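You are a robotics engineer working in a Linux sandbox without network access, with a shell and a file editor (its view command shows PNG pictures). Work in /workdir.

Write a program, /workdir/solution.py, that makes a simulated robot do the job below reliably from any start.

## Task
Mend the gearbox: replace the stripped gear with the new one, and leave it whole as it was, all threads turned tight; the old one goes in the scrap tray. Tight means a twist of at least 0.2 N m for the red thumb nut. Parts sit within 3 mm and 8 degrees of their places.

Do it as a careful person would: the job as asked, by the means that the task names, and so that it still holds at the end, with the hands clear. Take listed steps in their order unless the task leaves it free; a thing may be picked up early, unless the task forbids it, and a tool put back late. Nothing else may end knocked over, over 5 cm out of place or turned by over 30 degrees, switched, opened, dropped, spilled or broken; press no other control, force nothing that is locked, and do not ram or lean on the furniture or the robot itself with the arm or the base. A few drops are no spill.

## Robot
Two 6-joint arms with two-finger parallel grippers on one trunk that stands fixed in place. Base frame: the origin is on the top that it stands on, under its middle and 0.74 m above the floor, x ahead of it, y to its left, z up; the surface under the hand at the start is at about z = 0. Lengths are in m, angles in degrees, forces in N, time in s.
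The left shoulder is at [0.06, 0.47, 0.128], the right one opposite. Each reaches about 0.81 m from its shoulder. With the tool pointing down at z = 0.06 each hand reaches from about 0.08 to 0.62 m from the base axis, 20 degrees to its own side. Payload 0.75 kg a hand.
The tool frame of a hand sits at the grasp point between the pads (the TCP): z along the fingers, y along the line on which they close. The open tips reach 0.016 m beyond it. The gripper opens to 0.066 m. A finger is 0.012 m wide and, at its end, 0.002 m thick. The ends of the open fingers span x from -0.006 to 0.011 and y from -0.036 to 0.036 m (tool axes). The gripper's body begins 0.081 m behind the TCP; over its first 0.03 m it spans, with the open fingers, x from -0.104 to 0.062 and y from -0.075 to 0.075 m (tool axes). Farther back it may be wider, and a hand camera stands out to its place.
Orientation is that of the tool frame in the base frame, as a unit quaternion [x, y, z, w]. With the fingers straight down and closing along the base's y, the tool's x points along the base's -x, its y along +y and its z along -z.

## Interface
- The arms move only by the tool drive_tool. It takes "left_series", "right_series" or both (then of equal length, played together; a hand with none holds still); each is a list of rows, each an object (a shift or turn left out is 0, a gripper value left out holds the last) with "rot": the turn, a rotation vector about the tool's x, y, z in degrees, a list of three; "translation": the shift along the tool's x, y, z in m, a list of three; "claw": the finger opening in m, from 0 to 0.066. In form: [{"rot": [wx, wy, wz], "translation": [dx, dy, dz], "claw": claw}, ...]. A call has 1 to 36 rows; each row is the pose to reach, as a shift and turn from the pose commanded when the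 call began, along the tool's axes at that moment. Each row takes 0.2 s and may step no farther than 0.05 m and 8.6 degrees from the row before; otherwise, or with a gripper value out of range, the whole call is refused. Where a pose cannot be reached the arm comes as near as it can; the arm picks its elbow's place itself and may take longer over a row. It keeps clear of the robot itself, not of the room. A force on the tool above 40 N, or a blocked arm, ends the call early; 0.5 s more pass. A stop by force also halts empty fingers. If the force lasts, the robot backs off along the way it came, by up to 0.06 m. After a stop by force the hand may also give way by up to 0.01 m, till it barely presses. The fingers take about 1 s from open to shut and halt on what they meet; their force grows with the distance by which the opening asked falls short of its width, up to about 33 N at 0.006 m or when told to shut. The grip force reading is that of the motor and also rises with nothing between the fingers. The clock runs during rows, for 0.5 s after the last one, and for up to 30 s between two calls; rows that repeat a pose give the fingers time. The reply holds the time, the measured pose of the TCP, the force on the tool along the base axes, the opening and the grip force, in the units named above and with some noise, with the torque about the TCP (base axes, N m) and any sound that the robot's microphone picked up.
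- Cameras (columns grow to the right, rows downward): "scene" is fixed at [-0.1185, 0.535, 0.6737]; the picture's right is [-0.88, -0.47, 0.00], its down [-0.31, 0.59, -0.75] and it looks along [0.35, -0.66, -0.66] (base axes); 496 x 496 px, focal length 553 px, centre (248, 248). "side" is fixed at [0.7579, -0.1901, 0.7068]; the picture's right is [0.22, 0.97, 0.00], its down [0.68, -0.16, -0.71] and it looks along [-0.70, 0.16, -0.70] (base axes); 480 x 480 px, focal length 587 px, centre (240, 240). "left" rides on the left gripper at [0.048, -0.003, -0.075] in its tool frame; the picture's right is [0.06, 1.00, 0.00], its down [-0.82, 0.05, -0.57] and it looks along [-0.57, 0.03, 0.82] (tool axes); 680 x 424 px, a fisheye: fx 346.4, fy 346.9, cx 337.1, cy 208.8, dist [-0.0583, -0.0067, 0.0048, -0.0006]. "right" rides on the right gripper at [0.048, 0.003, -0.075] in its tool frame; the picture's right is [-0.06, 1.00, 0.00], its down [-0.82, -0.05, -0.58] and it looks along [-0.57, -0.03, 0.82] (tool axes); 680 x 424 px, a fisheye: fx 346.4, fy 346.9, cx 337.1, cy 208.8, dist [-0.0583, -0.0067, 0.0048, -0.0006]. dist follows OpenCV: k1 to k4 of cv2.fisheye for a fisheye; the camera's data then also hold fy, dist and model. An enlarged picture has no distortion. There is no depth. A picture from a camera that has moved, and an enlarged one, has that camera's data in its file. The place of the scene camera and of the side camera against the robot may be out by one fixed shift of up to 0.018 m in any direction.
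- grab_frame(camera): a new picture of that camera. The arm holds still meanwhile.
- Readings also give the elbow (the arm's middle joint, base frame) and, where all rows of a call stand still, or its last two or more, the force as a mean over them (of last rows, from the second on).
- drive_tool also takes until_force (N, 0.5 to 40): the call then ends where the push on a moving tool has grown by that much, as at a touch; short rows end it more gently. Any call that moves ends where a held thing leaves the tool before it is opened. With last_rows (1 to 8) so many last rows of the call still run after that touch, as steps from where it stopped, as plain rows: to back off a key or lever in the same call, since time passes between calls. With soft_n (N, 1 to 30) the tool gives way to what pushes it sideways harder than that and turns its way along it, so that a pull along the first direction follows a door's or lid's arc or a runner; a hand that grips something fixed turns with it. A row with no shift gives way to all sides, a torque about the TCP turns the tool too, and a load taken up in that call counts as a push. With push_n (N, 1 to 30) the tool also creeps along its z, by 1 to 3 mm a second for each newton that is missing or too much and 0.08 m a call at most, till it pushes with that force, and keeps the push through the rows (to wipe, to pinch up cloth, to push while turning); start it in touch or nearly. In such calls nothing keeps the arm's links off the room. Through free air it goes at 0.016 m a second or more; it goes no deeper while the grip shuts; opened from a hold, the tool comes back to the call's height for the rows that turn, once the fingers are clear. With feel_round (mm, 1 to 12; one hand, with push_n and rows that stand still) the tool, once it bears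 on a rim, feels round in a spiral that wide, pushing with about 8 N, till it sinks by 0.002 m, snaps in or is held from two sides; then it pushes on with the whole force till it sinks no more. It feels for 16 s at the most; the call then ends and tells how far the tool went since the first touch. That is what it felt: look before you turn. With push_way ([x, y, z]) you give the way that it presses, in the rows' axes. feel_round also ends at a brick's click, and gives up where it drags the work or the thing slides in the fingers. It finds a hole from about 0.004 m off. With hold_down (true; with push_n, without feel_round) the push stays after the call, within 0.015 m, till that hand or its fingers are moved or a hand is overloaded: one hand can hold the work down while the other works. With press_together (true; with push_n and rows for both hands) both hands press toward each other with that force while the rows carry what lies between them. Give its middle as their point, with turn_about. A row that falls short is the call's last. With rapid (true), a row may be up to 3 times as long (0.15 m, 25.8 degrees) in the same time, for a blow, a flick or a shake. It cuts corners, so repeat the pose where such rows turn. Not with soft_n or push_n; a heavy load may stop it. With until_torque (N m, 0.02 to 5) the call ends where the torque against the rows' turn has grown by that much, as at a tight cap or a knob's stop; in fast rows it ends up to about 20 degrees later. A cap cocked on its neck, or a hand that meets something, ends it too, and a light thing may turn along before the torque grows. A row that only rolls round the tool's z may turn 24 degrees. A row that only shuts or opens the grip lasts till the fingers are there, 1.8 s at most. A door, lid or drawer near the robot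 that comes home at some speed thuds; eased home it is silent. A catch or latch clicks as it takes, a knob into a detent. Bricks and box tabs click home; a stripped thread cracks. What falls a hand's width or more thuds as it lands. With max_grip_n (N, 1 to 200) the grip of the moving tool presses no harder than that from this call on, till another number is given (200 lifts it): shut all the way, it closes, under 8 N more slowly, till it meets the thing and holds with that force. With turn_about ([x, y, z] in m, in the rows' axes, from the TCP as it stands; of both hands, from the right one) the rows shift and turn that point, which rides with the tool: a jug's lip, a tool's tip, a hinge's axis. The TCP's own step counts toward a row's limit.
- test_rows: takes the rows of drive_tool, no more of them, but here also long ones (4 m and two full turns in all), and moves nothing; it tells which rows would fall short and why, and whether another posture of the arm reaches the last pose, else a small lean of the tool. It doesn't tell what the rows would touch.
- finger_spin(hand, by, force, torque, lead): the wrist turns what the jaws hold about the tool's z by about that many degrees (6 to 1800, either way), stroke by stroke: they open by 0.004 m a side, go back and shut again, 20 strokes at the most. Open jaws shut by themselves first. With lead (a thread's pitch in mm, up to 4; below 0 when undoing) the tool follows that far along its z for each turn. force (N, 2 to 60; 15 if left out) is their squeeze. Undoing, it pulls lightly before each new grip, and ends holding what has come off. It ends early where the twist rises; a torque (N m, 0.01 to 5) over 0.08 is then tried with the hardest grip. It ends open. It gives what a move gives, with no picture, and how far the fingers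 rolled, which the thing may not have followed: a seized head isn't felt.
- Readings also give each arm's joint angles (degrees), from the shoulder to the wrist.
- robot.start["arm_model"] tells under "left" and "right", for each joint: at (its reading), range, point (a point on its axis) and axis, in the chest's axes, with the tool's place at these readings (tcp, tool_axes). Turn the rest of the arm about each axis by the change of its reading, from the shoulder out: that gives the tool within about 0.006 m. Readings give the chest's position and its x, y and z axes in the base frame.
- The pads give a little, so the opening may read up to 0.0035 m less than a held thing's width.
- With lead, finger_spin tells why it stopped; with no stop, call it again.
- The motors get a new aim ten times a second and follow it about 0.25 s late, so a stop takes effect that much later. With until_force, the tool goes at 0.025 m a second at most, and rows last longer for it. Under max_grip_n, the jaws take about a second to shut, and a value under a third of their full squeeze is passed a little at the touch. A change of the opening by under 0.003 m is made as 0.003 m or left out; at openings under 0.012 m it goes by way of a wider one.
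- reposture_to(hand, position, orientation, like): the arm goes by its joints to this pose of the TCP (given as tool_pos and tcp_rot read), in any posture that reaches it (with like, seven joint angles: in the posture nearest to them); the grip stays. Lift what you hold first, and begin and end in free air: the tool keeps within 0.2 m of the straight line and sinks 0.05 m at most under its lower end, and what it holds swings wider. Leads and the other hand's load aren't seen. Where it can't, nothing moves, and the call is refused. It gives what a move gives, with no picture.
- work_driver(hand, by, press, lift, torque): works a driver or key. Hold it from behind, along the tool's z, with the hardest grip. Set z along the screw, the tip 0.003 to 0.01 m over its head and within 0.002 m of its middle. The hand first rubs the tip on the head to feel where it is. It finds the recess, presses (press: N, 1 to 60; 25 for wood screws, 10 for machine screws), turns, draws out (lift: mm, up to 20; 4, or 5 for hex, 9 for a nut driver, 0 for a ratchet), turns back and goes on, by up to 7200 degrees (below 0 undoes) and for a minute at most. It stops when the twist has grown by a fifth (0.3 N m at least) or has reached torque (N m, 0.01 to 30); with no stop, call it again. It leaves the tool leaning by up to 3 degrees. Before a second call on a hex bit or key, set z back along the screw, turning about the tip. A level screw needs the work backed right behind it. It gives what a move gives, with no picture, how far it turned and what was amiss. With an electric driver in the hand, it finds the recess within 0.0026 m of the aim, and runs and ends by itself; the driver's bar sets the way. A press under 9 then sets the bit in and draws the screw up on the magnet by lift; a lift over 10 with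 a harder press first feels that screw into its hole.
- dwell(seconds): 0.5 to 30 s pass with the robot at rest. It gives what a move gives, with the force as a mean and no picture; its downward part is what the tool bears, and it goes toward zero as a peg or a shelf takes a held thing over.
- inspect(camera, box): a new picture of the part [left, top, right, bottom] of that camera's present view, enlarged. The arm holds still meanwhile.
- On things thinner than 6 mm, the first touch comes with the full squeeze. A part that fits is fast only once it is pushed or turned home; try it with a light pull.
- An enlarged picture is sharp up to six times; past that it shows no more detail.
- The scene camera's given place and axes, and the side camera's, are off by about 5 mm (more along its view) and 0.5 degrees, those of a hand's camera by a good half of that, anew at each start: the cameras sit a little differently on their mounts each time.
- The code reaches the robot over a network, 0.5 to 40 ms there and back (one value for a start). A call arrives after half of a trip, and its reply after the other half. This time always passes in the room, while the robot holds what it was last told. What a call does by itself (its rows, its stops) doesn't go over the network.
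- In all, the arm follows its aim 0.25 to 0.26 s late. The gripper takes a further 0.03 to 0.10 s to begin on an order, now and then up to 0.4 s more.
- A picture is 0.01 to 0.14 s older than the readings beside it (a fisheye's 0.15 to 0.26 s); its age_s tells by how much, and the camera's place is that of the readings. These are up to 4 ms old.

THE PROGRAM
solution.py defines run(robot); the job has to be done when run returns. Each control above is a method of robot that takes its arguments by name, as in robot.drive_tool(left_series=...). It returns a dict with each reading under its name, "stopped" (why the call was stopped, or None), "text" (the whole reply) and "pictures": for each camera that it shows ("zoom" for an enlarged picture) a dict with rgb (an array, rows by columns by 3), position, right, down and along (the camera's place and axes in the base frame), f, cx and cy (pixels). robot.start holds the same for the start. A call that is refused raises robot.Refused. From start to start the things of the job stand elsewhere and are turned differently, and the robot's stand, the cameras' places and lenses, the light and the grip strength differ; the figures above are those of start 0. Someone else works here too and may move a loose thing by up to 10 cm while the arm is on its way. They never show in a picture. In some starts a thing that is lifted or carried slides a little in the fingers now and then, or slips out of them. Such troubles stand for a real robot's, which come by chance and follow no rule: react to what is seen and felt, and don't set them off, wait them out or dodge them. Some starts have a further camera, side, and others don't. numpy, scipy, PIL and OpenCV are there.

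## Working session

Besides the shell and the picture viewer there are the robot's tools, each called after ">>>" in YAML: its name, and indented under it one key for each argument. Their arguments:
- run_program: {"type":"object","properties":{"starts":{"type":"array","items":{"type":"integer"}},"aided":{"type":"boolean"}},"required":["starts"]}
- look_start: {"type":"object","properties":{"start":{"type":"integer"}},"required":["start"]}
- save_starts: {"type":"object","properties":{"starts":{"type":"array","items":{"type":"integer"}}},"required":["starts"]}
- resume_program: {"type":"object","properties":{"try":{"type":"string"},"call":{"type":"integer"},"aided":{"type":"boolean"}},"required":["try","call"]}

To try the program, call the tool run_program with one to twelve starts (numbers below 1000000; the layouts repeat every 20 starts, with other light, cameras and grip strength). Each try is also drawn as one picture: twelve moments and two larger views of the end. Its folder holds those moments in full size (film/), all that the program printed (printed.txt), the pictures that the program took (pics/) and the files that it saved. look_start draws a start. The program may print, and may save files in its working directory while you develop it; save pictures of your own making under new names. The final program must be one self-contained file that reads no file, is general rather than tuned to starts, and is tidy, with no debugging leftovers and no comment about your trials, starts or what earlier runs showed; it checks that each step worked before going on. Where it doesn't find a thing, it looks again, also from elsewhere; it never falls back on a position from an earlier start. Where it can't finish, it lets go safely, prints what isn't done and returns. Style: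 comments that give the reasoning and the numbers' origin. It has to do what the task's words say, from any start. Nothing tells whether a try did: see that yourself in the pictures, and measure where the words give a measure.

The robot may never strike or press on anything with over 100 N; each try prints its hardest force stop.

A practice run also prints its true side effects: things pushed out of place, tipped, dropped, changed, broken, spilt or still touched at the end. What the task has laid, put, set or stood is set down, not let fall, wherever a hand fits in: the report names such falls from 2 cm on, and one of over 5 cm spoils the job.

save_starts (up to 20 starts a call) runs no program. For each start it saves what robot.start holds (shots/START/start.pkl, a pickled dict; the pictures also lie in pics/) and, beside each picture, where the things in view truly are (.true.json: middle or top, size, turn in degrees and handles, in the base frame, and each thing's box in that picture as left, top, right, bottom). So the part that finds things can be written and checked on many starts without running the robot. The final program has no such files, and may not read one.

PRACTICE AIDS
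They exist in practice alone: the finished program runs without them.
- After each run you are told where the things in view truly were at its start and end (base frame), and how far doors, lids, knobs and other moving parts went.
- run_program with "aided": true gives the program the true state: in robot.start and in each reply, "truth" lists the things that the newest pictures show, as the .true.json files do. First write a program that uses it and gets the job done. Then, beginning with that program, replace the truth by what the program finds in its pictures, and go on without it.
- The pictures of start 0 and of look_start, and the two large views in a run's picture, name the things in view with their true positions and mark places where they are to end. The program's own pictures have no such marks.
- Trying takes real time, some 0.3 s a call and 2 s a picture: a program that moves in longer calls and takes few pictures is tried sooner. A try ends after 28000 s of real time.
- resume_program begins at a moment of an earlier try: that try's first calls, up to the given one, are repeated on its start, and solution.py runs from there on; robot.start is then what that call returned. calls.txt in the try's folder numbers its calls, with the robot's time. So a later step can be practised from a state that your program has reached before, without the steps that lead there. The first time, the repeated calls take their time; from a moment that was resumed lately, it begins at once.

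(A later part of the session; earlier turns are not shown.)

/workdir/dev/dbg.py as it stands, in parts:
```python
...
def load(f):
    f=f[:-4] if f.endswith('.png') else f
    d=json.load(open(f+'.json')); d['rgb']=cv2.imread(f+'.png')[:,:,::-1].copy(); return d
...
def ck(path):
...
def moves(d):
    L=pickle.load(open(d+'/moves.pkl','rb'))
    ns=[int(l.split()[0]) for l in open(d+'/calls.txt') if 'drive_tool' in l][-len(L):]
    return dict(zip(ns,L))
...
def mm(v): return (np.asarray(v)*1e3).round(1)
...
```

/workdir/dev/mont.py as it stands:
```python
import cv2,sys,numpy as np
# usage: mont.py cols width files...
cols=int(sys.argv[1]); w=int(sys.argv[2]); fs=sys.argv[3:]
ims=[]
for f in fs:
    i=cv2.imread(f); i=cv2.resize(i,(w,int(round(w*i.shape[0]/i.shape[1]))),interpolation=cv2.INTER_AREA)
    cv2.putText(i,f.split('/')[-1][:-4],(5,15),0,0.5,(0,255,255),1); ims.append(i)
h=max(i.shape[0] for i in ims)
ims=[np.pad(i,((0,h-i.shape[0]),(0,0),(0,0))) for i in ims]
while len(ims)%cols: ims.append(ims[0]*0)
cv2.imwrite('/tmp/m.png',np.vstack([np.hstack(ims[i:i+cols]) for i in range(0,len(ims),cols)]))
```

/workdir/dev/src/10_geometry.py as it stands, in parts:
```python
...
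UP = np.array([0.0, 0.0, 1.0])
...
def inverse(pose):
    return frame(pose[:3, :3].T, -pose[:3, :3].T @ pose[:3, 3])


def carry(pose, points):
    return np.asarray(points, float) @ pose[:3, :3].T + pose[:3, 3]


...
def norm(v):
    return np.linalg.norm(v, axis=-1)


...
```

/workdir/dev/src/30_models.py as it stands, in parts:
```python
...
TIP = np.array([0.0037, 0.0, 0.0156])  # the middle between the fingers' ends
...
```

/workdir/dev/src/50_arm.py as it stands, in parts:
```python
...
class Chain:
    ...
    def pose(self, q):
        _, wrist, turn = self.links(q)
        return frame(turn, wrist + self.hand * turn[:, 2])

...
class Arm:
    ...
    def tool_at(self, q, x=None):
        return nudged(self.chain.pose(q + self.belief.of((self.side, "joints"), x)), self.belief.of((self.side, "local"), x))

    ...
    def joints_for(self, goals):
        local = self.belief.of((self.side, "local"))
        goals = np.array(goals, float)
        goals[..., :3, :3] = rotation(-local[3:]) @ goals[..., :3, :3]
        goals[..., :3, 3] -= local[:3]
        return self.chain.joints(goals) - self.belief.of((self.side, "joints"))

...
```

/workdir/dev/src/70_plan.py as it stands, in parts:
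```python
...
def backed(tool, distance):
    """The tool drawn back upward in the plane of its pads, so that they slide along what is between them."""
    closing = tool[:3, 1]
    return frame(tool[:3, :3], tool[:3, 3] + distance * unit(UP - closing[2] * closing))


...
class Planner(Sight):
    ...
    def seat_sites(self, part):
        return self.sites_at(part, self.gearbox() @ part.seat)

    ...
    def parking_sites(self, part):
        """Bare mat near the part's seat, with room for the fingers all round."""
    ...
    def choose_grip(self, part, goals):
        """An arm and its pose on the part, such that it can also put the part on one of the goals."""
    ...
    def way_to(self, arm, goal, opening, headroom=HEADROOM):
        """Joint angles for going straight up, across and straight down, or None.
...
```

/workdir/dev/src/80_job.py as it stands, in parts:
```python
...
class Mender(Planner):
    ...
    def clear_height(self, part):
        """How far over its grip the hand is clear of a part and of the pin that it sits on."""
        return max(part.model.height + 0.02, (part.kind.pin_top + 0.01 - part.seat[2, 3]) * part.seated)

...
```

```bash
cd /workdir; for s in 103 104; do echo == $s; grep -v "  v[0-9]\|twist\|on pin\|lowered\|caught" runs/041_start$s/log.txt | tail -n 62 | cut -c1-150; done
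```

```text
== 103
[570 1264] EXAMINE sec lead [  13. -139.   18.]
[584 1296] EXAMINE sec lead [-26. -44.  38.]
[597 1328] EXAMINE sec lead [-174.  -78.    8.]
[609 1357] EXAMINE sec lead [ 23. -99.  58.]
[620 1381] EXAMINE sec lead [-192. -193.    8.]
[634 1415] EXAMINE sec lead [ -20. -251.    8.]
[646 1433] EXAMINE sec lead [ 200. -222.    8.]
[660 1466] EXAMINE sec lead [-143.   37.    8.]
[671 1492] EXAMINE sec lead [-6. 61. 80.]
[671 1492] EXAMINE sec lead [-350. -212.    8.]
[677 1512] TROUBLE the right hand could not reach
[677 1512] search second nut None
[720 1594] EXAMINE sec lead [-142. -138.    8.]
[734 1626] EXAMINE sec lead [  16. -136.   18.]
[745 1648] EXAMINE sec lead [-34. -51.  58.]
[756 1676] EXAMINE sec lead [  13. -101.   80.]
[767 1697] EXAMINE sec lead [-179.  -75.    8.]
[779 1724] EXAMINE sec lead [-195. -192.    8.]
[793 1758] EXAMINE sec lead [ -20. -253.    8.]
[805 1777] EXAMINE sec lead [ 200. -222.    8.]
[819 1810] EXAMINE sec lead [-146.   40.    8.]
[830 1836] EXAMINE sec lead [-8. 62. 80.]
[830 1836] EXAMINE sec lead [-347. -219.    8.]
[843 1870] EXAMINE sec lead [  17. -401.    8.]
[845 1876] TROUBLE the right hand could not reach
[845 1876] search second nut None
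[887 1953] EXAMINE sec lead [-142. -135.    8.]
[901 1986] EXAMINE sec lead [  18. -139.   18.]
[915 2018] EXAMINE sec lead [-26. -44.  38.]
[928 2050] EXAMINE sec lead [-176.  -80.    8.]
[940 2079] EXAMINE sec lead [ 21. -99.  58.]
[952 2108] EXAMINE sec lead [ -20. -254.    8.]
[964 2132] EXAMINE sec lead [-197. -192.    8.]
[979 2171] EXAMINE sec lead [-146.   37.    8.]
[992 2195] EXAMINE sec lead [ 200. -222.    8.]
[1004 2224] EXAMINE sec lead [-6. 59. 80.]
[1004 2224] EXAMINE sec lead [-350. -214.    8.]
[1006 2234] TROUBLE the right hand could not reach
[1006 2234] search second nut None
[1048 2311] EXAMINE sec lead [-139. -135.    8.]
[1062 2344] EXAMINE sec lead [  16. -141.   18.]
[1074 2368] EXAMINE sec lead [-36. -51.  58.]
[1086 2398] EXAMINE sec lead [ 21. -94.  58.]
[1093 2412] TROUBLE there is no free way for the right hand
[1093 2412] search second nut None
[1134 2490] EXAMINE sec lead [-142. -133.    8.]
[1148 2522] EXAMINE sec lead [  16. -139.   18.]
[1162 2554] EXAMINE sec lead [-26. -44.  38.]
[1176 2589] EXAMINE sec lead [ 28. -89.  38.]
[1188 2614] EXAMINE sec lead [-176.  -75.    8.]
[1202 2648] EXAMINE sec lead [ -18. -254.    8.]
[1214 2672] EXAMINE sec lead [-197. -192.    8.]
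[1229 2711] EXAMINE sec lead [-143.   37.    8.]
[1240 2737] EXAMINE sec lead [-6. 59. 80.]
[1252 2761] EXAMINE sec lead [ 190. -232.    8.]
[1252 2761] EXAMINE sec lead [-350. -214.    8.]
[1265 2794] EXAMINE sec lead [  17. -404.    8.]
[1278 2823] EXAMINE sec lead [ 207. -425.    8.]
[1292 2855] EXAMINE sec lead [201. 328.   8.]
[1292 2855] TROUBLE the second nut was not found
[1292 2855] CK end call 1292 t 2855.4
[1294 2862] Not done: take the second nut off; take the bridge off; take the output gear off; take the middle gear off; put the stripped gear in the s
== 104
[340 752]    part new gear 0.85 [0.3 0.4 0.6] z 6.7
[345 760] hand_over new gear right
[349 771]    load new gear 0.91 [-0.3  0.8 -0.1] tilt 0.2 w 48.5 1
[352 778]    offered 0.85 146 [-1.9 -1.3 -0.8] tilt 1.1
[356 783]    offered 0.88 138 [ 0.1 -0.7  1.2] tilt 0.9
[361 792] set_down new gear left
[365 805]    load new gear 0.96 [ 1.1 -0.8  0.2] tilt 0.2 w 19.2 1
[373 816]    part new gear 0.97 [0.8 0.2 0.4] z 0.4
[373 816] take new gear None
[377 821]    part new gear 0.94 [-0.1  0.1  0.2] z 0.6
[381 827] put_on new gear left
[385 833]    load new gear 0.89 [-0.4  0.1  0.1] tilt 0.2 w 19.6 1
[393 848]    part new gear 0.84 [-0.  -0.2  1.4] z 21.4
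[393 848] CK 08 call 393 t 847.7
[393 848] take middle gear None
[398 860]    part middle gear 0.96 [-0.2  0.1 -0.4] z -0.5
[402 866] put_on middle gear right
[406 872]    load middle gear 0.96 [ 0.1 -0.7 -0.2] tilt 0.2 w 19.7 1
[418 890]    part middle gear 0.82 [-0.1 -0.3 -0.3] z 30.7
[418 890] CK 09 call 418 t 890.0
[418 890] take output gear None
[422 896]    part output gear 0.95 [-0.3  0.2 -0.2] z 0.0
[429 905] put_on output gear right
[432 910] TROUBLE the output gear slipped out of the fingers
[432 910] search output gear None
[436 917]    part output gear 0.37 [1.8 0.1 2.8] z 44.8
[443 926]    fallen 0.48 0.96 179 [ 208.  -140.5   10.6] tilt 0
[447 940]    fallen 0.48 0.97 170 [ 207.4 -140.2   11.1] tilt 0
[451 952]    fallen 0.48 0.96 172 [ 207.4 -140.1   10.8] tilt 0
[451 952] EXAMINE out lead [ -95. -143.    5.] seen [ -95. -141.   11.] t0 
[451 952] take output gear None
[455 966]    part output gear 0.96 [ 0.1 -0.5 -0. ] z -0.0
[459 971] put_on output gear right
[463 978]    load output gear 0.91 [-0.1 -0.   0. ] tilt 0.1 w 19.9 1
[471 990]    part output gear 0.88 [0.1 0.4 0.3] z 42.3
[471 990] CK 10 call 471 t 990.0
[471 990] take bridge None
[476 1002]    part bridge 1.0 [-0.7  0.2 -0. ] z 1.4
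[479 1008] put_on bridge left
[482 1014] TROUBLE the bridge slipped out of the fingers
[482 1014] search bridge None
[486 1021]    part bridge 0.17 [ 1.3  1.1 -3.1] z 61.9
[492 1031]    fallen 0.63 0.65 133 [241.4  69.8   9. ] tilt 17
[495 1047]    fallen 0.63 0.84 172 [241.   70.    8.4] tilt 15
[499 1061]    fallen 0.63 0.67 126 [240.6  69.4  10.5] tilt 14
[499 1061] EXAMINE bri lead [-58.  69.   4.] seen [-59.  69.   9.] t14 
[499 1061] take bridge None
[499 1061] TROUBLE there is no free way for the left hand
[499 1061] take bridge None
[500 1092] TROUBLE the left hand could not reach
[500 1092] take bridge None
[500 1092] TROUBLE there is no free way for the left hand
[500 1092] take bridge None
[500 1092] TROUBLE there is no free way for the left hand
[500 1092] take bridge None
[500 1092] TROUBLE there is no free way for the left hand
[500 1092] take bridge None
[500 1092] TROUBLE there is no free way for the left hand
[500 1092] take bridge None
[500 1092] TROUBLE there is no free way for the left hand
[500 1092] CK end call 500 t 1092.2
[503 1128] Not done: put the bridge on; screw the first nut tight; screw the second nut tight.
```

```bash
cd /workdir; for s in 105 107; do echo == $s; grep -v "  v[0-9]\|twist\|on pin\|lowered\|caught" runs/041_start$s/log.txt | tail -n 60 | cut -c1-150; done
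```

```text
== 105
[202 440] CK 05 call 202 t 439.7
[202 440] take middle gear None
[206 447]    part middle gear 0.82 [ 0.1  0.5 -0.5] z 30.5
[211 458] set_down middle gear right
[214 462] TROUBLE the middle gear slipped out of the fingers
[214 462] search middle gear None
[218 469]    part middle gear 0.52 [ 0.1  0.4 12.1] z 43.1
[228 484]    fallen 0.52 0.45 70 [ 265.5 -102.2   35.3] tilt 135
[232 498]    fallen 0.49 0.72 116 [263.6 -94.2  36.4] tilt 108
[236 526]    fallen 0.49 0.47 83 [ 243.3 -107.6   16.3] tilt 83
[236 526] EXAMINE mid lead [ 17. -45.  15.]
[241 543]    fallen 0.36 0.38 64 [297.  -11.2  22.1] tilt 145
[245 557]    fallen 0.56 0.47 78 [323.3 -23.2  51.7] tilt 171
[250 579]    fallen 0.31 0.35 58 [321.3  -7.6  50.8] tilt 102
[250 579] EXAMINE mid lead [59. 29. 35.]
[277 630]    fallen 0.37 0.47 61 [ 244.9 -109.1   62.8] tilt 134
[281 648]    fallen 0.49 0.8 135 [264.7 -93.1  36.3] tilt 107
[285 664]    fallen 0.49 0.48 91 [260.  -98.4  11.4] tilt 63
[285 664] EXAMINE mid lead [ 24. -78.  15.] seen [ 16. -46.  36.] t72 UPT
[285 664] take middle gear None
[289 677]    part middle gear 0.68 [-0.8 -0.  -0.4] z 32.6
[293 684] TROUBLE the fingers missed the middle gear
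[293 684] take middle gear None
[297 694]    part middle gear 0.79 [1.6 0.2 0.9] z 33.5
[301 700] TROUBLE the fingers missed the middle gear
[301 700] take middle gear None
[306 715]    part middle gear 0.68 [ 0.7 -0.1  0.3] z 33.8
[311 722] TROUBLE the fingers missed the middle gear
[311 722] take middle gear None
[315 732]    part middle gear 0.69 [-0.2 -0.   0.4] z 34.2
[319 739] TROUBLE the fingers missed the middle gear
[319 739] take middle gear None
[323 749]    part middle gear 0.69 [-0.5 -0.1 -0.4] z 33.8
[327 756] TROUBLE the fingers missed the middle gear
[327 756] take middle gear None
[331 766]    part middle gear 0.48 [ 0.6 -1.5  0. ] z 33.8
[331 766] TROUBLE the middle gear is not where it was
[331 766] search middle gear None
[335 776]    part middle gear 0.45 [0.3 0.2 9.3] z 40.3
[345 791]    fallen 0.51 0.45 76 [261.  -94.3  33.2] tilt 103
[349 805]    fallen 0.32 0.73 112 [266.6 -92.7  35.9] tilt 112
[353 819]    fallen 0.32 0.51 95 [259.9 -97.9  17.5] tilt 82
[353 819] EXAMINE mid lead [ 19. -49.  15.]
[381 875]    fallen 0.35 0.44 77 [ 273.6 -106.5   29.6] tilt 85
[385 888]    fallen 0.54 0.68 108 [266.8 -93.   36.4] tilt 112
[389 905]    fallen 0.54 0.47 80 [ 243.4 -101.5    5.9] tilt 91
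[389 905] EXAMINE mid lead [ 16. -31.  55.]
[394 921]    fallen 0.36 0.38 64 [296.6 -10.2  21.8] tilt 144
[398 935]    fallen 0.48 0.41 61 [319.2  -9.   28.1] tilt 163
[402 950]    fallen 0.36 0.37 60 [324.2 -10.9  18.3] tilt 161
[402 950] EXAMINE mid lead [56. 31. 35.]
[407 971]    fallen 0.42 0.38 66 [285.3 -95.    7.2] tilt 122
[411 990]    fallen 0.53 0.84 143 [266.3 -92.3  35.5] tilt 112
[415 1007]    fallen 0.53 0.5 86 [260.5 -92.   18.2] tilt 92
[415 1007] EXAMINE mid lead [ 39. -44.  15.] seen [ 18. -46.  36.] t67 UPT
[415 1007] take middle gear None
[419 1019]    part middle gear 0.79 [1.2 0.1 0.5] z 31.8
[424 1026] TROUBLE the fingers missed the middle gear
[424 1026] CK end call 424 t 1026.3
[426 1032] Not done: take the middle gear off; put the stripped gear in the scrap tray; put the new gear on; put the middle gear on; put the output ge
== 107
[561 1448]    fallen 0.69 0.47 81 [153.3   6.   34.2] tilt 94
[561 1448] EXAMINE str lead [ 0. 45. 15.]
[592 1517]    fallen 0.58 0.49 79 [142.2  -7.9  10. ] tilt 111
[596 1532]    fallen 0.77 0.68 115 [146.6   0.9  38.2] tilt 89
[601 1551]    fallen 0.77 0.44 75 [147.   -0.8  39.5] tilt 139
[601 1551] EXAMINE str lead [-4. 73. 77.]
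[606 1570]    fallen 0.47 0.52 94 [162.    2.4  21.4] tilt 36
[609 1578]    fallen 0.78 0.72 122 [146.7   0.9  38.4] tilt 89
[614 1597]    fallen 0.78 0.44 68 [146.6 -11.7  27.1] tilt 114
[614 1597] EXAMINE str lead [-4. 28. 77.]
[614 1597] TROUBLE the stripped gear was not found
[614 1597] search stripped gear None
[619 1617]    part stripped gear 0.39 [ 1.8  3.  10.9] z 30.9
[632 1645]    fallen 0.64 0.66 109 [146.9   0.5  38.6] tilt 88
[637 1666]    fallen 0.64 0.46 77 [145.9  -4.9  34.4] tilt 137
[637 1666] EXAMINE str lead [ 1. 45. 15.]
[666 1723]    fallen 0.47 0.49 95 [164.    5.8   7. ] tilt 25
[669 1731]    fallen 0.78 0.7 118 [146.7   0.8  38.4] tilt 89
[674 1750]    fallen 0.78 0.44 78 [153.4  -9.3  35.4] tilt 43
[674 1750] EXAMINE str lead [-2. 28. 77.]
[674 1750] TROUBLE the stripped gear was not found
[674 1750] search stripped gear None
[679 1767]    part stripped gear 0.37 [ 1.5 -1.8 10.7] z 30.7
[692 1795]    fallen 0.68 0.46 75 [164.8 -19.2  48.4] tilt 103
[696 1819]    fallen 0.61 0.48 79 [138.   -4.1  15.8] tilt 122
[696 1819] EXAMINE str lead [ 1. 45. 15.]
[726 1884]    fallen 0.47 0.49 84 [150.2 -15.5  63. ] tilt 72
[729 1892]    fallen 0.78 0.42 71 [151.   -7.1  32.5] tilt 172
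[734 1910]    fallen 0.64 0.45 75 [147.1  -2.   34.7] tilt 147
[734 1910] EXAMINE str lead [-4. 28. 77.]
[745 1944] EXAMINE str lead [108. -42.  77.]
[745 1944] TROUBLE the stripped gear was not found
[745 1944] search stripped gear None
[748 1948]    part stripped gear 0.34 [ 1.5 -1.4 11.5] z 31.5
[761 1977]    fallen 0.68 0.69 116 [146.5   1.   38.3] tilt 89
[765 1999]    fallen 0.68 0.44 75 [131.1  -7.1   4.8] tilt 116
[765 1999] EXAMINE str lead [ 1. 45. 15.]
[796 2070]    fallen 0.57 0.48 81 [157.6   2.   18.5] tilt 110
[800 2084]    fallen 0.79 0.71 120 [146.6   0.8  38.3] tilt 89
[805 2102]    fallen 0.79 0.47 79 [150.2  -6.2  40. ] tilt 96
[805 2102] EXAMINE str lead [-4. 73. 77.]
[810 2121]    fallen 0.47 0.45 78 [158.2  -3.3  30.9] tilt 123
[813 2131]    fallen 0.77 0.72 122 [146.3   1.1  37.9] tilt 89
[818 2149]    fallen 0.77 0.47 80 [149.3  -8.3  38.4] tilt 97
[818 2149] EXAMINE str lead [-2. 28. 77.]
[831 2182] EXAMINE str lead [114. -34.  55.]
[831 2182] TROUBLE the stripped gear was not found
[831 2182] search stripped gear None
[835 2187]    part stripped gear 0.36 [ 1.6 -1.3 11.5] z 31.5
[844 2210]    fallen 0.6 0.54 89 [146.5   5.7  34.6] tilt 92
[850 2236]    fallen 0.7 0.43 73 [141.9  13.6  22.1] tilt 105
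[854 2249]    fallen 0.64 0.47 79 [149.5 -10.4  37.7] tilt 94
[854 2249] EXAMINE str lead [ 1. 45. 15.]
[883 2311]    fallen 0.47 0.44 76 [152.5   0.9  62.2] tilt 45
[886 2320]    fallen 0.77 0.69 117 [146.5   0.8  38.4] tilt 89
[891 2338]    fallen 0.77 0.4 68 [144.6 -16.2  28.3] tilt 124
[891 2338] EXAMINE str lead [-2. 28. 77.]
[891 2338] TROUBLE the stripped gear was not found
[891 2338] CK end call 891 t 2338.2
[893 2351] Not done: put the stripped gear in the scrap tray; put the new gear on; put the middle gear on; put the output gear on; put the bridge on; 
```

```bash
cd /workdir/runs; python3 ../dev/mont.py 3 600 041_start105/v281.jpg 041_start105/v285.jpg 041_start105/v289.jpg 041_start107/v592.jpg 041_start107/v596.jpg 041_start107/v601.jpg 041_start104/v492.jpg 041_start104/v495.jpg 041_start104/v499.jpg 2>&1 | tail -1; tail -5 041_start104/calls.txt; grep -c . 041_start104/calls.txt
```

```text
499 1061.0 s grab_frame
500 1092.2 s drive_tool
501 1122.9 s drive_tool
502 1123.7 s reposture_to
503 1128.4 s drive_tool
503
```

View /tmp/m.png

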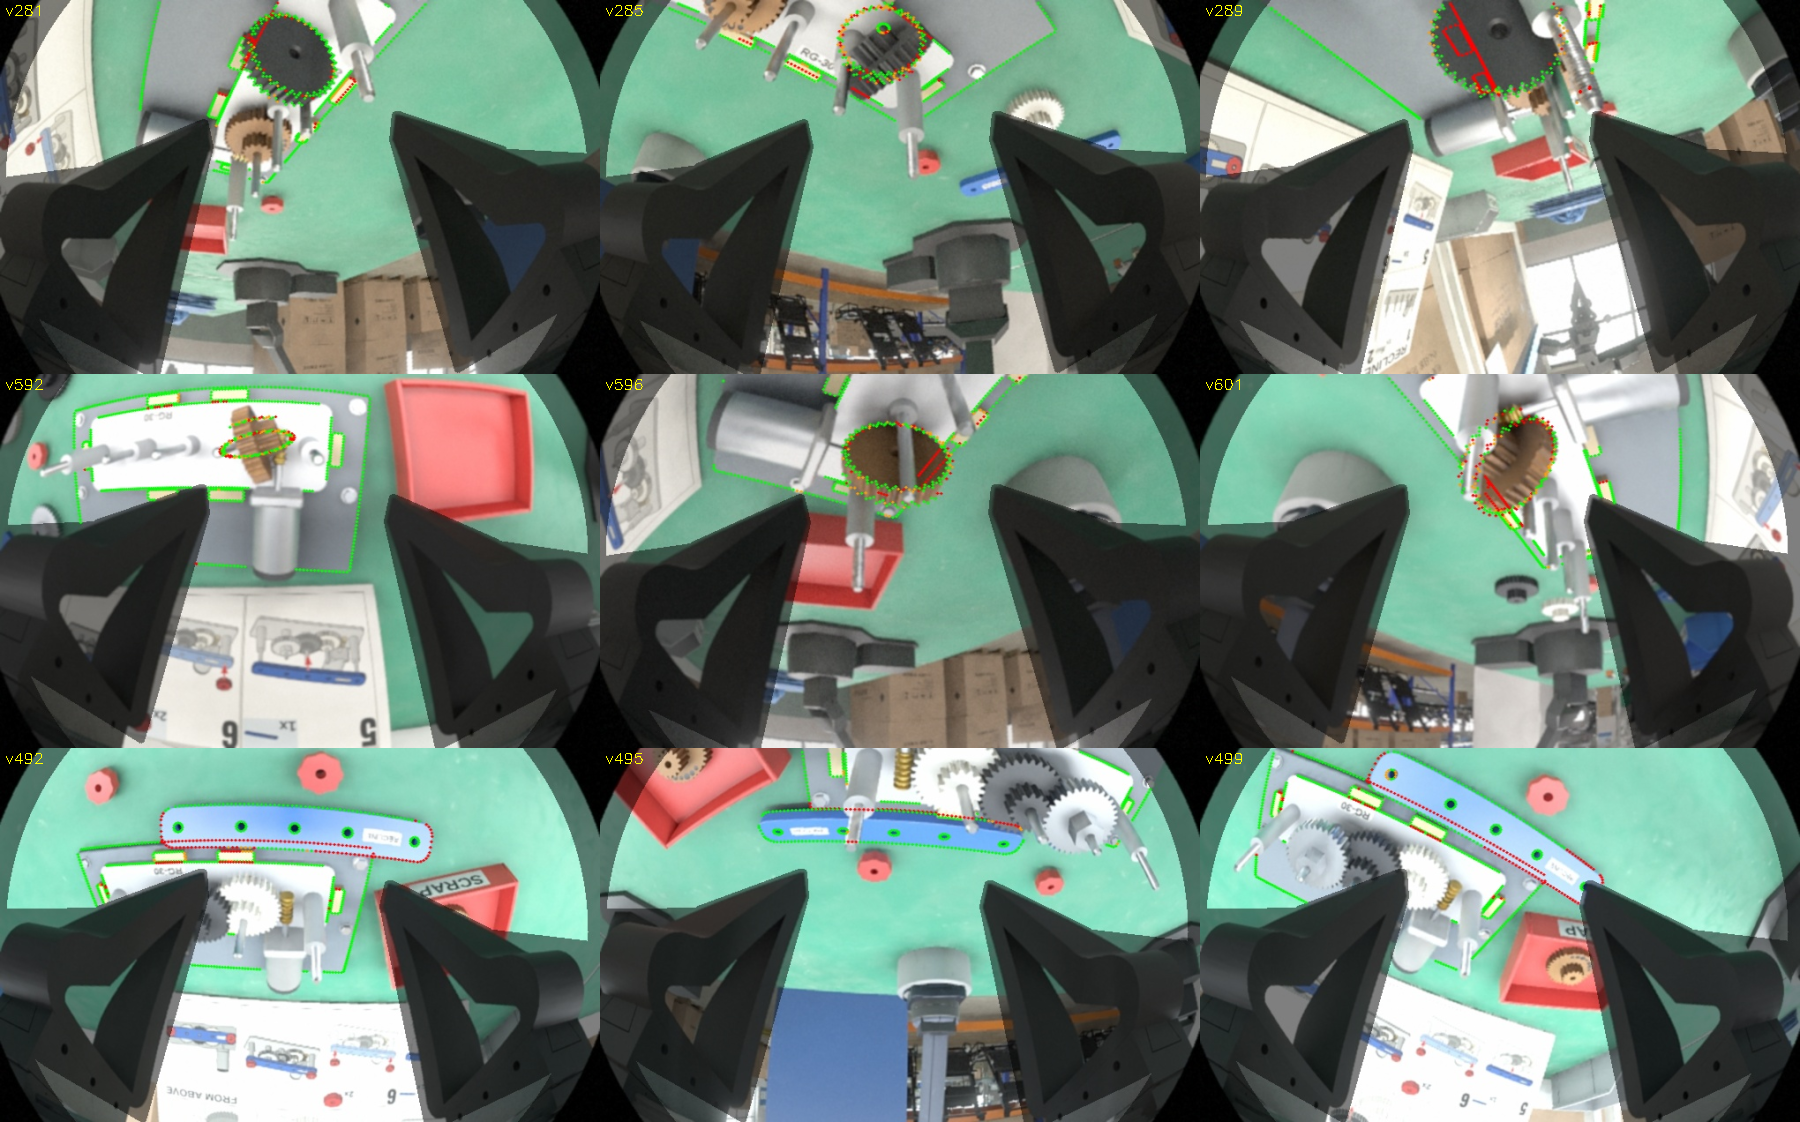

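```bash
cd /workdir; export OMP_NUM_THREADS=1 OPENBLAS_NUM_THREADS=1; cat > /tmp/a.py <<'E'
exec(open('/workdir/dev/dbg.py').read())
d='runs/041_start104'
M=ck(d+'/ck_end.pkl')
mv=moves(d)
for n,(side,path,q,f,t,w,st) in list(mv.items())[-6:]:
    a=M.arms[side=='right']
    print(n,side,len(path),mm(a.tool_at(q)[:3,3]),np.degrees(path[0]).round(),np.degrees(path[-1]).round(),np.degrees(q).round(),st)
print([ (a.side,np.degrees(a.q).round(), a in M.resting) for a in M.arms])
print([mm(b[:3,3]) for b in M.bad_poses])
M.bad_poses.clear()
p=M.bridge
t=time.time(); plan=M.choose_grip(p,M.seat_sites(p)); print(time.time()-t,plan)
t=time.time(); plan=plan or M.choose_grip(p,M.parking_sites(p)); print(time.time()-t,plan)
arm,tool=plan
print(np.degrees(arm.joints_for(tool)).round())
g=backed(tool,M.clear_height(p))
print(M.way_to(arm,g,0.042))
print(np.degrees(arm.chain.low),np.degrees(arm.chain.high))
E
timeout 500 python3 /tmp/a.py
```

```text
493 left 35 [302.1  67.6 125. ] [ 74.  12.  90. -12.  72.  76.] [  52.   34.   62.   18.   98. -129.] [  52.   34.   62.   18.   98. -129.] None
496 left 37 [217.8  53.5 134.8] [  52.   34.   62.   18.   98. -129.] [ 75.  17.  81. -12.  81. 105.] [ 75.  20.  81. -12.  81. 105.] None
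497 left 3 [217.7  53.6 134.8] [ 75.  17.  81. -12.  81. 105.] [ 75.  17.  81. -12.  81. 105.] [ 75.  20.  81. -12.  81. 105.] None
500 left 27 [223.7 124.4 114.5] [ 75.  17.  81. -12.  81. 105.] [ 77.  10. 115. -30.  51.   2.] [ 77.   5. 109. -26.  62.  -4.] could not reach
501 left 2 [222.4 127.5 133.7] [ 77.   5. 109. -26.  62.  -4.] [ 77.   1. 106. -25.  66.  -6.] [ 77.   3. 108. -25.  65.  -6.] None
503 left 22 [258.6 439.8 258.7] [ 77.   1. 108. -25.  65.  -6.] [ 10. -31. 112.  -2.  97.   8.] [ 10. -30. 112.  -2.  97.   8.] None
[('left', array([ 77.,   5., 109., -26.,  62.,  -4.]), False), ('right', array([  9., -29., 111.,  -2.,  99.,  10.]), True)]
[array([223.8, 106.2,  50.9]), array([223.9, 126.2,  50.9]), array([230.1, 134.6,  53. ]), array([223. ,  49.7,  52.5]), array([224. , 118. ,  50.4]), array([224. ,  39.1,  50. ]), array([222.9,  31. ,  52.7])]
9.567873239517212 (<__main__.Arm object at 0x7f55f7879550>, array([[ 0.0026,  0.9271,  0.3748,  0.2347],
       [ 1.    , -0.0026, -0.0004,  0.1062],
       [ 0.0006,  0.3748, -0.9271,  0.024 ],
       [ 0.    ,  0.    ,  0.    ,  1.    ]]))
1.1920928955078125e-06 (<__main__.Arm object at 0x7f55f7879550>, array([[ 0.0026,  0.9271,  0.3748,  0.2347],
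       [ 1.    , -0.0026, -0.0004,  0.1062],
       [ 0.0006,  0.3748, -0.9271,  0.024 ],
       [ 0.    ,  0.    ,  0.    ,  1.    ]]))
[ 76.  17. 112. -31.  48.   3.]
[array([[ 1.3403,  0.0809,  1.9046, -0.4588,  1.0835, -0.0728],
       [ 1.3403,  0.0576,  1.8677, -0.4469,  1.1387, -0.1001]]), array([[ 1.3403,  0.0576,  1.8677, -0.4469,  1.1387, -0.1001],
       [ 1.3506,  0.1094,  1.7999, -0.4421,  1.1529, -0.0969]]), array([[ 1.3506,  0.1094,  1.7999, -0.4421,  1.1529, -0.0969],
       [ 1.3506,  0.1289,  1.8325, -0.4518,  1.1051, -0.0739],
       [ 1.3506,  0.151 ,  1.8623, -0.4629,  1.0578, -0.0498],
       [ 1.3506,  0.1758,  1.8892, -0.4756,  1.011 , -0.0247],
       [ 1.3506,  0.203 ,  1.9132, -0.4899,  0.9648,  0.0018],
       [ 1.3506,  0.2327,  1.9343, -0.5061,  0.9193,  0.0297]])]
[-171. -100.    6. -171.   15. -171.] [ 75.  66. 148. 171. 122. 171.]
```

```bash
cd /workdir; export OMP_NUM_THREADS=1 OPENBLAS_NUM_THREADS=1; cat > /tmp/a.py <<'E'
exec(open('/workdir/dev/dbg.py').read())
for d in sorted(glob.glob('runs/041*')+glob.glob('runs/035*')+glob.glob('runs/033*')):
    M=ck(sorted(glob.glob(d+'/ck_*.pkl'))[0])
    mv=pickle.load(open(d+'/moves.pkl','rb'))
    for n,(side,path,q,f,t,w,st) in enumerate(mv):
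        if st and 'force' not in st:
            a=M.arms[side=='right']
            print(d[5:],n,side,len(path),mm(a.tool_at(q)[:3,3]),mm(a.tool_at(path[-1])[:3,3]),np.degrees(path[0]).round(),np.degrees(path[-1]).round(),np.degrees(q).round(),st)
E
timeout 500 python3 /tmp/a.py; grep -B3 -A3 "could not\|no free" runs/041_start103/log.txt | grep -v "  v[0-9]" | head -60
```

```text
041_start103 207 right 37 [ 150.8 -353.2   82.8] [ 150.6 -352.2   64.5] [ 28.   4. 106.  22.  48. 138.] [ 37. -14. 143.  15.  75.  17.] [ 37. -17. 141.  14.  80.  18.] could not reach
041_start103 297 right 33 [ 134.5 -347.    81.2] [ 135.  -345.9   71.4] [ 39. -22. 135.  15.  89.  21.] [  39.  -13.  142.   18.   79. -162.] [  39.  -15.  141.   17.   81. -161.] could not reach
041_start103 380 right 33 [ 138.7 -347.5   76.5] [ 137.3 -348.    72. ] [ 38. -22. 135.  14.  89.  20.] [  39.  -13.  142.   17.   79. -162.] [  39.  -14.  141.   17.   80. -162.] could not reach
041_start103 463 right 27 [ 147.2 -353.3   93.4] [ 147.  -352.    64.9] [ 37.  -3. 113.  -4.  91. 159.] [ 38. -15. 143.  15.  75.  18.] [ 38. -19. 140.  15.  82.  19.] could not reach
041_start103 545 right 15 [ 148.5 -350.1   73.3] [ 147.3 -350.    64.5] [  7. -31. 112.   4.  98.   6.] [ 38. -14. 143.  15.  75.  17.] [ 38. -15. 142.  15.  77.  18.] could not reach
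041_start104 339 left 27 [224.3 123.8 114.7] [223.8 125.5  50. ] [ 75.  17.  81. -12.  81. 105.] [ 77.  10. 115. -30.  51.   2.] [ 77.   5. 109. -26.  62.  -4.] could not reach
[334 745] EXAMINE sec lead [ 190. -232.    8.]
[336 754] TROUBLE the right hand could not reach
[336 754] search second nut None
--
[507 1132] EXAMINE sec lead [  17. -401.    8.]
[513 1149] TROUBLE the right hand could not reach
[513 1149] search second nut None
--
[671 1492] EXAMINE sec lead [-6. 61. 80.]
[671 1492] EXAMINE sec lead [-350. -212.    8.]
[677 1512] TROUBLE the right hand could not reach
[677 1512] search second nut None
--
[843 1870] EXAMINE sec lead [  17. -401.    8.]
[845 1876] TROUBLE the right hand could not reach
[845 1876] search second nut None
--
[1004 2224] EXAMINE sec lead [-6. 59. 80.]
[1004 2224] EXAMINE sec lead [-350. -214.    8.]
[1006 2234] TROUBLE the right hand could not reach
[1006 2234] search second nut None
--
[1086 2398] EXAMINE sec lead [ 21. -94.  58.]
[1093 2412] TROUBLE there is no free way for the right hand
[1093 2412] search second nut None
```

```bash
cd /workdir; export OMP_NUM_THREADS=1 OPENBLAS_NUM_THREADS=1; cat > /tmp/a.py <<'E'
exec(open('/workdir/dev/dbg.py').read())
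d='runs/041_start105'
M=ck(d+'/ck_end.pkl')
mv=pickle.load(open(d+'/moves.pkl','rb'))
p=M.middle
print(p.pose,p.upturned, mm(carry(p.pose,0.017*UP)))
for n,(side,path,q,f,t,w,st) in enumerate(mv):
    a=M.arms[side=='right']; T=a.tool_at(q)
    if norm(T[:3,3]-p.pose[:3,3])<0.04 and n>170: print(n,side,len(path),mm(T[:3,3]),mm(carry(inverse(p.pose)@T,TIP)),(inverse(p.pose)@T)[:3,2].round(2),f,mm(w),st)
E
timeout 500 python3 /tmp/a.py; cd runs/041_start105; python3 ../../dev/mont.py 3 600 v289.jpg v297.jpg v306.jpg v315.jpg v323.jpg v331.jpg v335.jpg v345.jpg v419.jpg
```

```text
[[ 0.9598  0.2783 -0.0357  0.2679]
 [-0.1372  0.3545 -0.9249 -0.082 ]
 [-0.2447  0.8927  0.3785  0.0318]
 [ 0.      0.      0.      1.    ]] True [267.3 -97.7  38.3]
187 right 7 [ 268.7 -107.2   60.2] [-1.8  7.3 21. ] [ 0.05 -0.37 -0.93] [1.2 0.2 2.8] 65.9 None
188 right 7 [ 265.6 -105.4   49. ] [-2.3 -2.9 15.2] [ 0.06 -0.38 -0.93] [ 0.9 -1.3  3.3] 65.9 None
189 right 3 [ 265.5 -105.8   48.6] [-2.3 -3.5 15.4] [ 0.06 -0.38 -0.92] [-3.  -2.6 -0.3] 48.4 None
190 right 3 [ 265.1 -106.5   47.9] [-2.4 -4.6 15.9] [ 0.06 -0.38 -0.92] [-0.9 -2.7 -0.7] 63.6 None
193 right 7 [ 266.3 -110.9   57.8] [-3.2 10.1 20.8] [ 0.06 -0.37 -0.93] [ 2.2 -0.5  3.6] 63.6 None
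194 right 7 [ 264.  -110.    44.3] [-2.3 -2.4 14.9] [ 0.05 -0.38 -0.92] [1.9 0.8 2.8] 63.6 None
195 right 3 [ 264.1 -109.8   44.4] [-2.1 -2.2 14.8] [ 0.06 -0.38 -0.92] [-1.4 -2.8  1. ] 48.4 None
196 right 3 [ 263.3 -109.8   44. ] [-2.8 -2.9 14.7] [ 0.05 -0.38 -0.92] [-0.3 -2.3 -1.1] 63.6 None
202 right 7 [ 262.3 -102.6   52.2] [-1.7 -1.3 16.5] [ 0.3  -0.5  -0.81] [0.6 1.2 4.5] 63.6 None
203 right 3 [ 262.5 -102.6   52.1] [-1.5 -1.4 16.5] [ 0.31 -0.5  -0.81] [0.7 0.  1.1] 48.4 None
204 right 3 [ 262.1 -102.8   52. ] [-1.8 -1.6 16.6] [ 0.3  -0.51 -0.81] [-0.4 -1.7 -0.8] 63.4 None
208 right 7 [ 262.4 -108.2   49.2] [-2.  -1.1 16.6] [ 0.32 -0.54 -0.78] [-0.2  1.6  4.3] 63.4 None
209 right 3 [ 262.4 -108.4   49.1] [-2.  -1.2 16.7] [ 0.32 -0.54 -0.78] [-2.1 -2.1  0.7] 48.4 None
210 right 3 [ 262.2 -108.    49.3] [-2.3 -1.  16.5] [ 0.32 -0.54 -0.78] [-2.  -1.9 -1.7] 63.6 None
214 right 7 [ 269.8 -102.6   52.5] [-1.  -1.6 17.8] [-0.02 -0.68 -0.74] [1.4 0.6 4.3] 63.6 None
215 right 3 [ 269.8 -102.6   52.5] [-1.  -1.5 17.8] [-0.02 -0.68 -0.74] [2.  1.5 0.2] 48.4 None
216 right 3 [ 270.2 -103.1   52.3] [-0.5 -1.8 18.2] [-0.02 -0.68 -0.74] [ 1.2 -0.8 -1. ] 63.4 None
261 right 7 [ 253.3 -100.9   62.2] [-9.   6.4 21.7] [ 0.52 -0.52 -0.67] [0.  1.5 4.4] 65.9 None
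262 right 4 [ 254.8 -100.1   63.5] [-8.   8.2 21.4] [ 0.52 -0.52 -0.68] [ 1.   2.1 -4.1] 65.9 None
263 right 7 [260.3 -99.5  51.5] [ 0.2 -0.7 16.2] [ 0.52 -0.52 -0.68] [-1.2  1.2  3.2] 65.9 None
264 right 3 [260.5 -99.6  51.5] [ 0.3 -0.8 16.2] [ 0.52 -0.52 -0.68] [ 0.6 -1.6  0.4] 48.4 None
265 right 3 [259.7 -99.7  51.2] [-0.4 -1.3 16.2] [ 0.52 -0.53 -0.68] [-0.8  0.9 -0.7] 63.6 None
```

View /tmp/m.png

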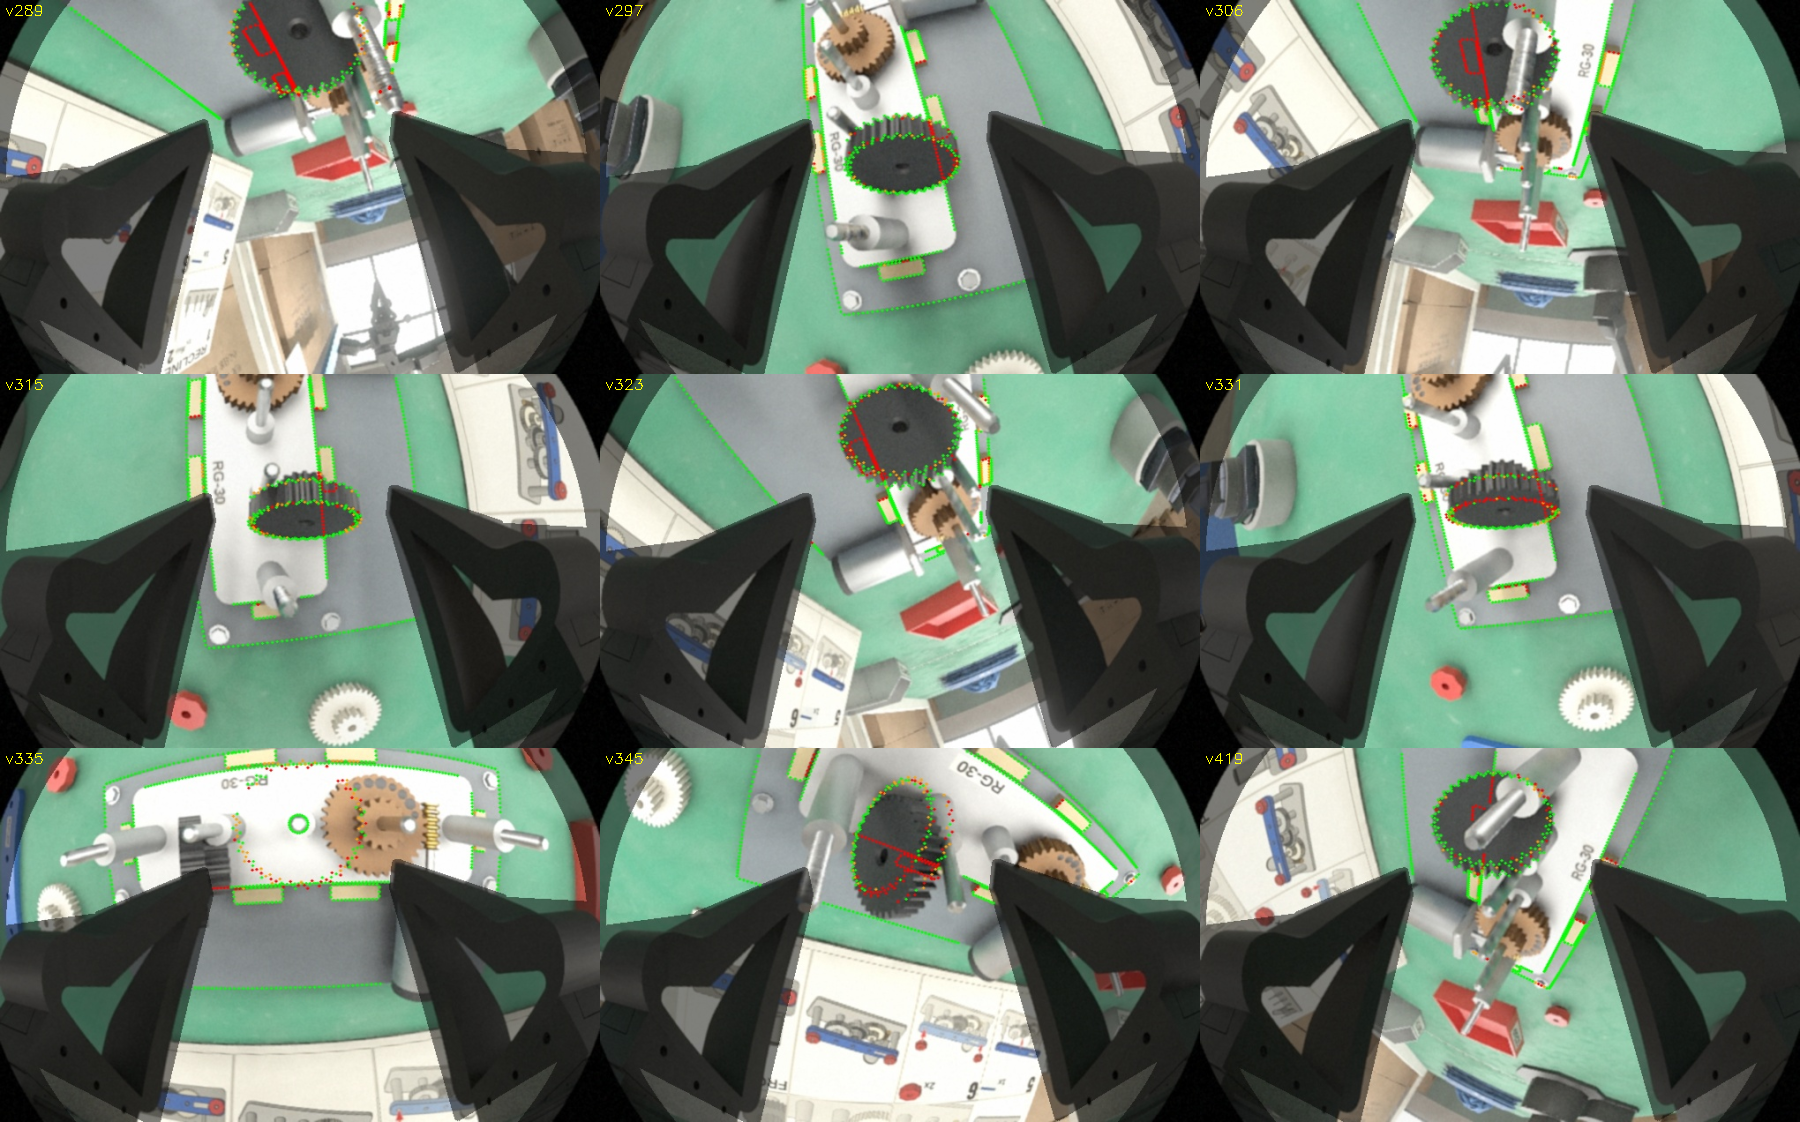

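```bash
cd /workdir/dev; cat ed.py plan.py; cat /tmp/l | head -30; cp -r src /tmp/src_041
```

```text
def edit(p,*pairs):
    p='/workdir/dev/'+p; s=open(p).read()
    for a,b in pairs:
        assert s.count(a)==1,(p,a,s.count(a))
        s=s.replace(a,b)
    open(p,'w').write(s)
exec(open('/workdir/dev/dbg.py').read())
def lean(t): return round(np.degrees(np.arccos(-t[2,2])))
def sim(path):
    M=ck(path); out=[]
    for a in M.arms: a.chain.high[2]=Chain.ELBOW_LIMIT; a.width=0.04
    M.ground.heights[:]=0; M.ground.raise_unknown([(pose, TRAY.plan if list(solids)==list(TRAY.solids) else solids) for pose, solids in M.bodies()])
    def move(part,goals):
        t=time.time(); plan=M.choose_grip(part,goals(part))
        if not plan: out.append(part.name+':NOGRIP'); raise Trouble('x')
        arm,tool=plan; pose=M.pose_of(part)
        if not M.way_to(arm,raised(tool,M.clear_height(part)),0.04): out.append('NOWAY1')
        arm.q=arm.joints_for(raised(tool,0.03)); part.in_hand=inverse(tool)@pose; part.hand=arm; part.seated=False
        site=M.choose_site(part,goals(part))
        if site is None: out.append(part.name+':NOSITE'); raise Trouble('x')
        t2=site@inverse(part.in_hand)
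        if not M.way_to(arm,raised(t2,0.1),None): out.append('NOWAY2')
        arm.q=arm.joints_for(raised(t2,0.03)); part.hand=None; part.seated=goals==M.seat_sites; part.pose=flat(*site[:3,3],yaw_of(site))
        out.append(f'{part.name[:3]}{arm.side[0]}{lean(tool)}'+('(%.0fs)'%(time.time()-t) if time.time()-t>2 else ''))
    try:
        for n in M.nuts:
            a,T=M.choose_strokes(n); out.append(f'S{a.side[0]}{lean(T[0])}/{(len(T)-1)*7.5:.0f}'); move(n,M.parking_sites)
        for p in (M.bridge,M.output,M.middle): move(p,M.parking_sites)
        move(M.old,M.tray_sites)
        for p in (M.new,M.middle,M.output,M.bridge,*M.nuts): move(p,M.seat_sites)
    except Trouble as t: out.append('FAIL '+str(t))
    print(path.split('/')[1],' '.join(out),flush=True)
for p in sys.argv[1:]: sim(p)
runs/030_start22/ck_01.pkl
runs/030_start23/ck_01.pkl
runs/030_start24/ck_01.pkl
runs/030_start27/ck_01.pkl
runs/030_start28/ck_01.pkl
runs/031_start21/ck_01.pkl
runs/031_start29/ck_01.pkl
runs/031_start30/ck_01.pkl
runs/031_start35/ck_01.pkl
runs/031_start36/ck_01.pkl
runs/033_start20/ck_01.pkl
runs/033_start25/ck_01.pkl
runs/033_start26/ck_01.pkl
runs/033_start32/ck_01.pkl
runs/033_start33/ck_01.pkl
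runs/033_start34/ck_01.pkl
runs/033_start37/ck_01.pkl
runs/033_start38/ck_01.pkl
runs/033_start39/ck_01.pkl
runs/033_start41/ck_01.pkl
runs/035_start42/ck_01.pkl
runs/035_start43/ck_01.pkl
runs/035_start47/ck_01.pkl
runs/035_start48/ck_01.pkl
runs/035_start51/ck_01.pkl
runs/035_start52/ck_01.pkl
runs/035_start54/ck_01.pkl
runs/035_start58/ck_01.pkl
```

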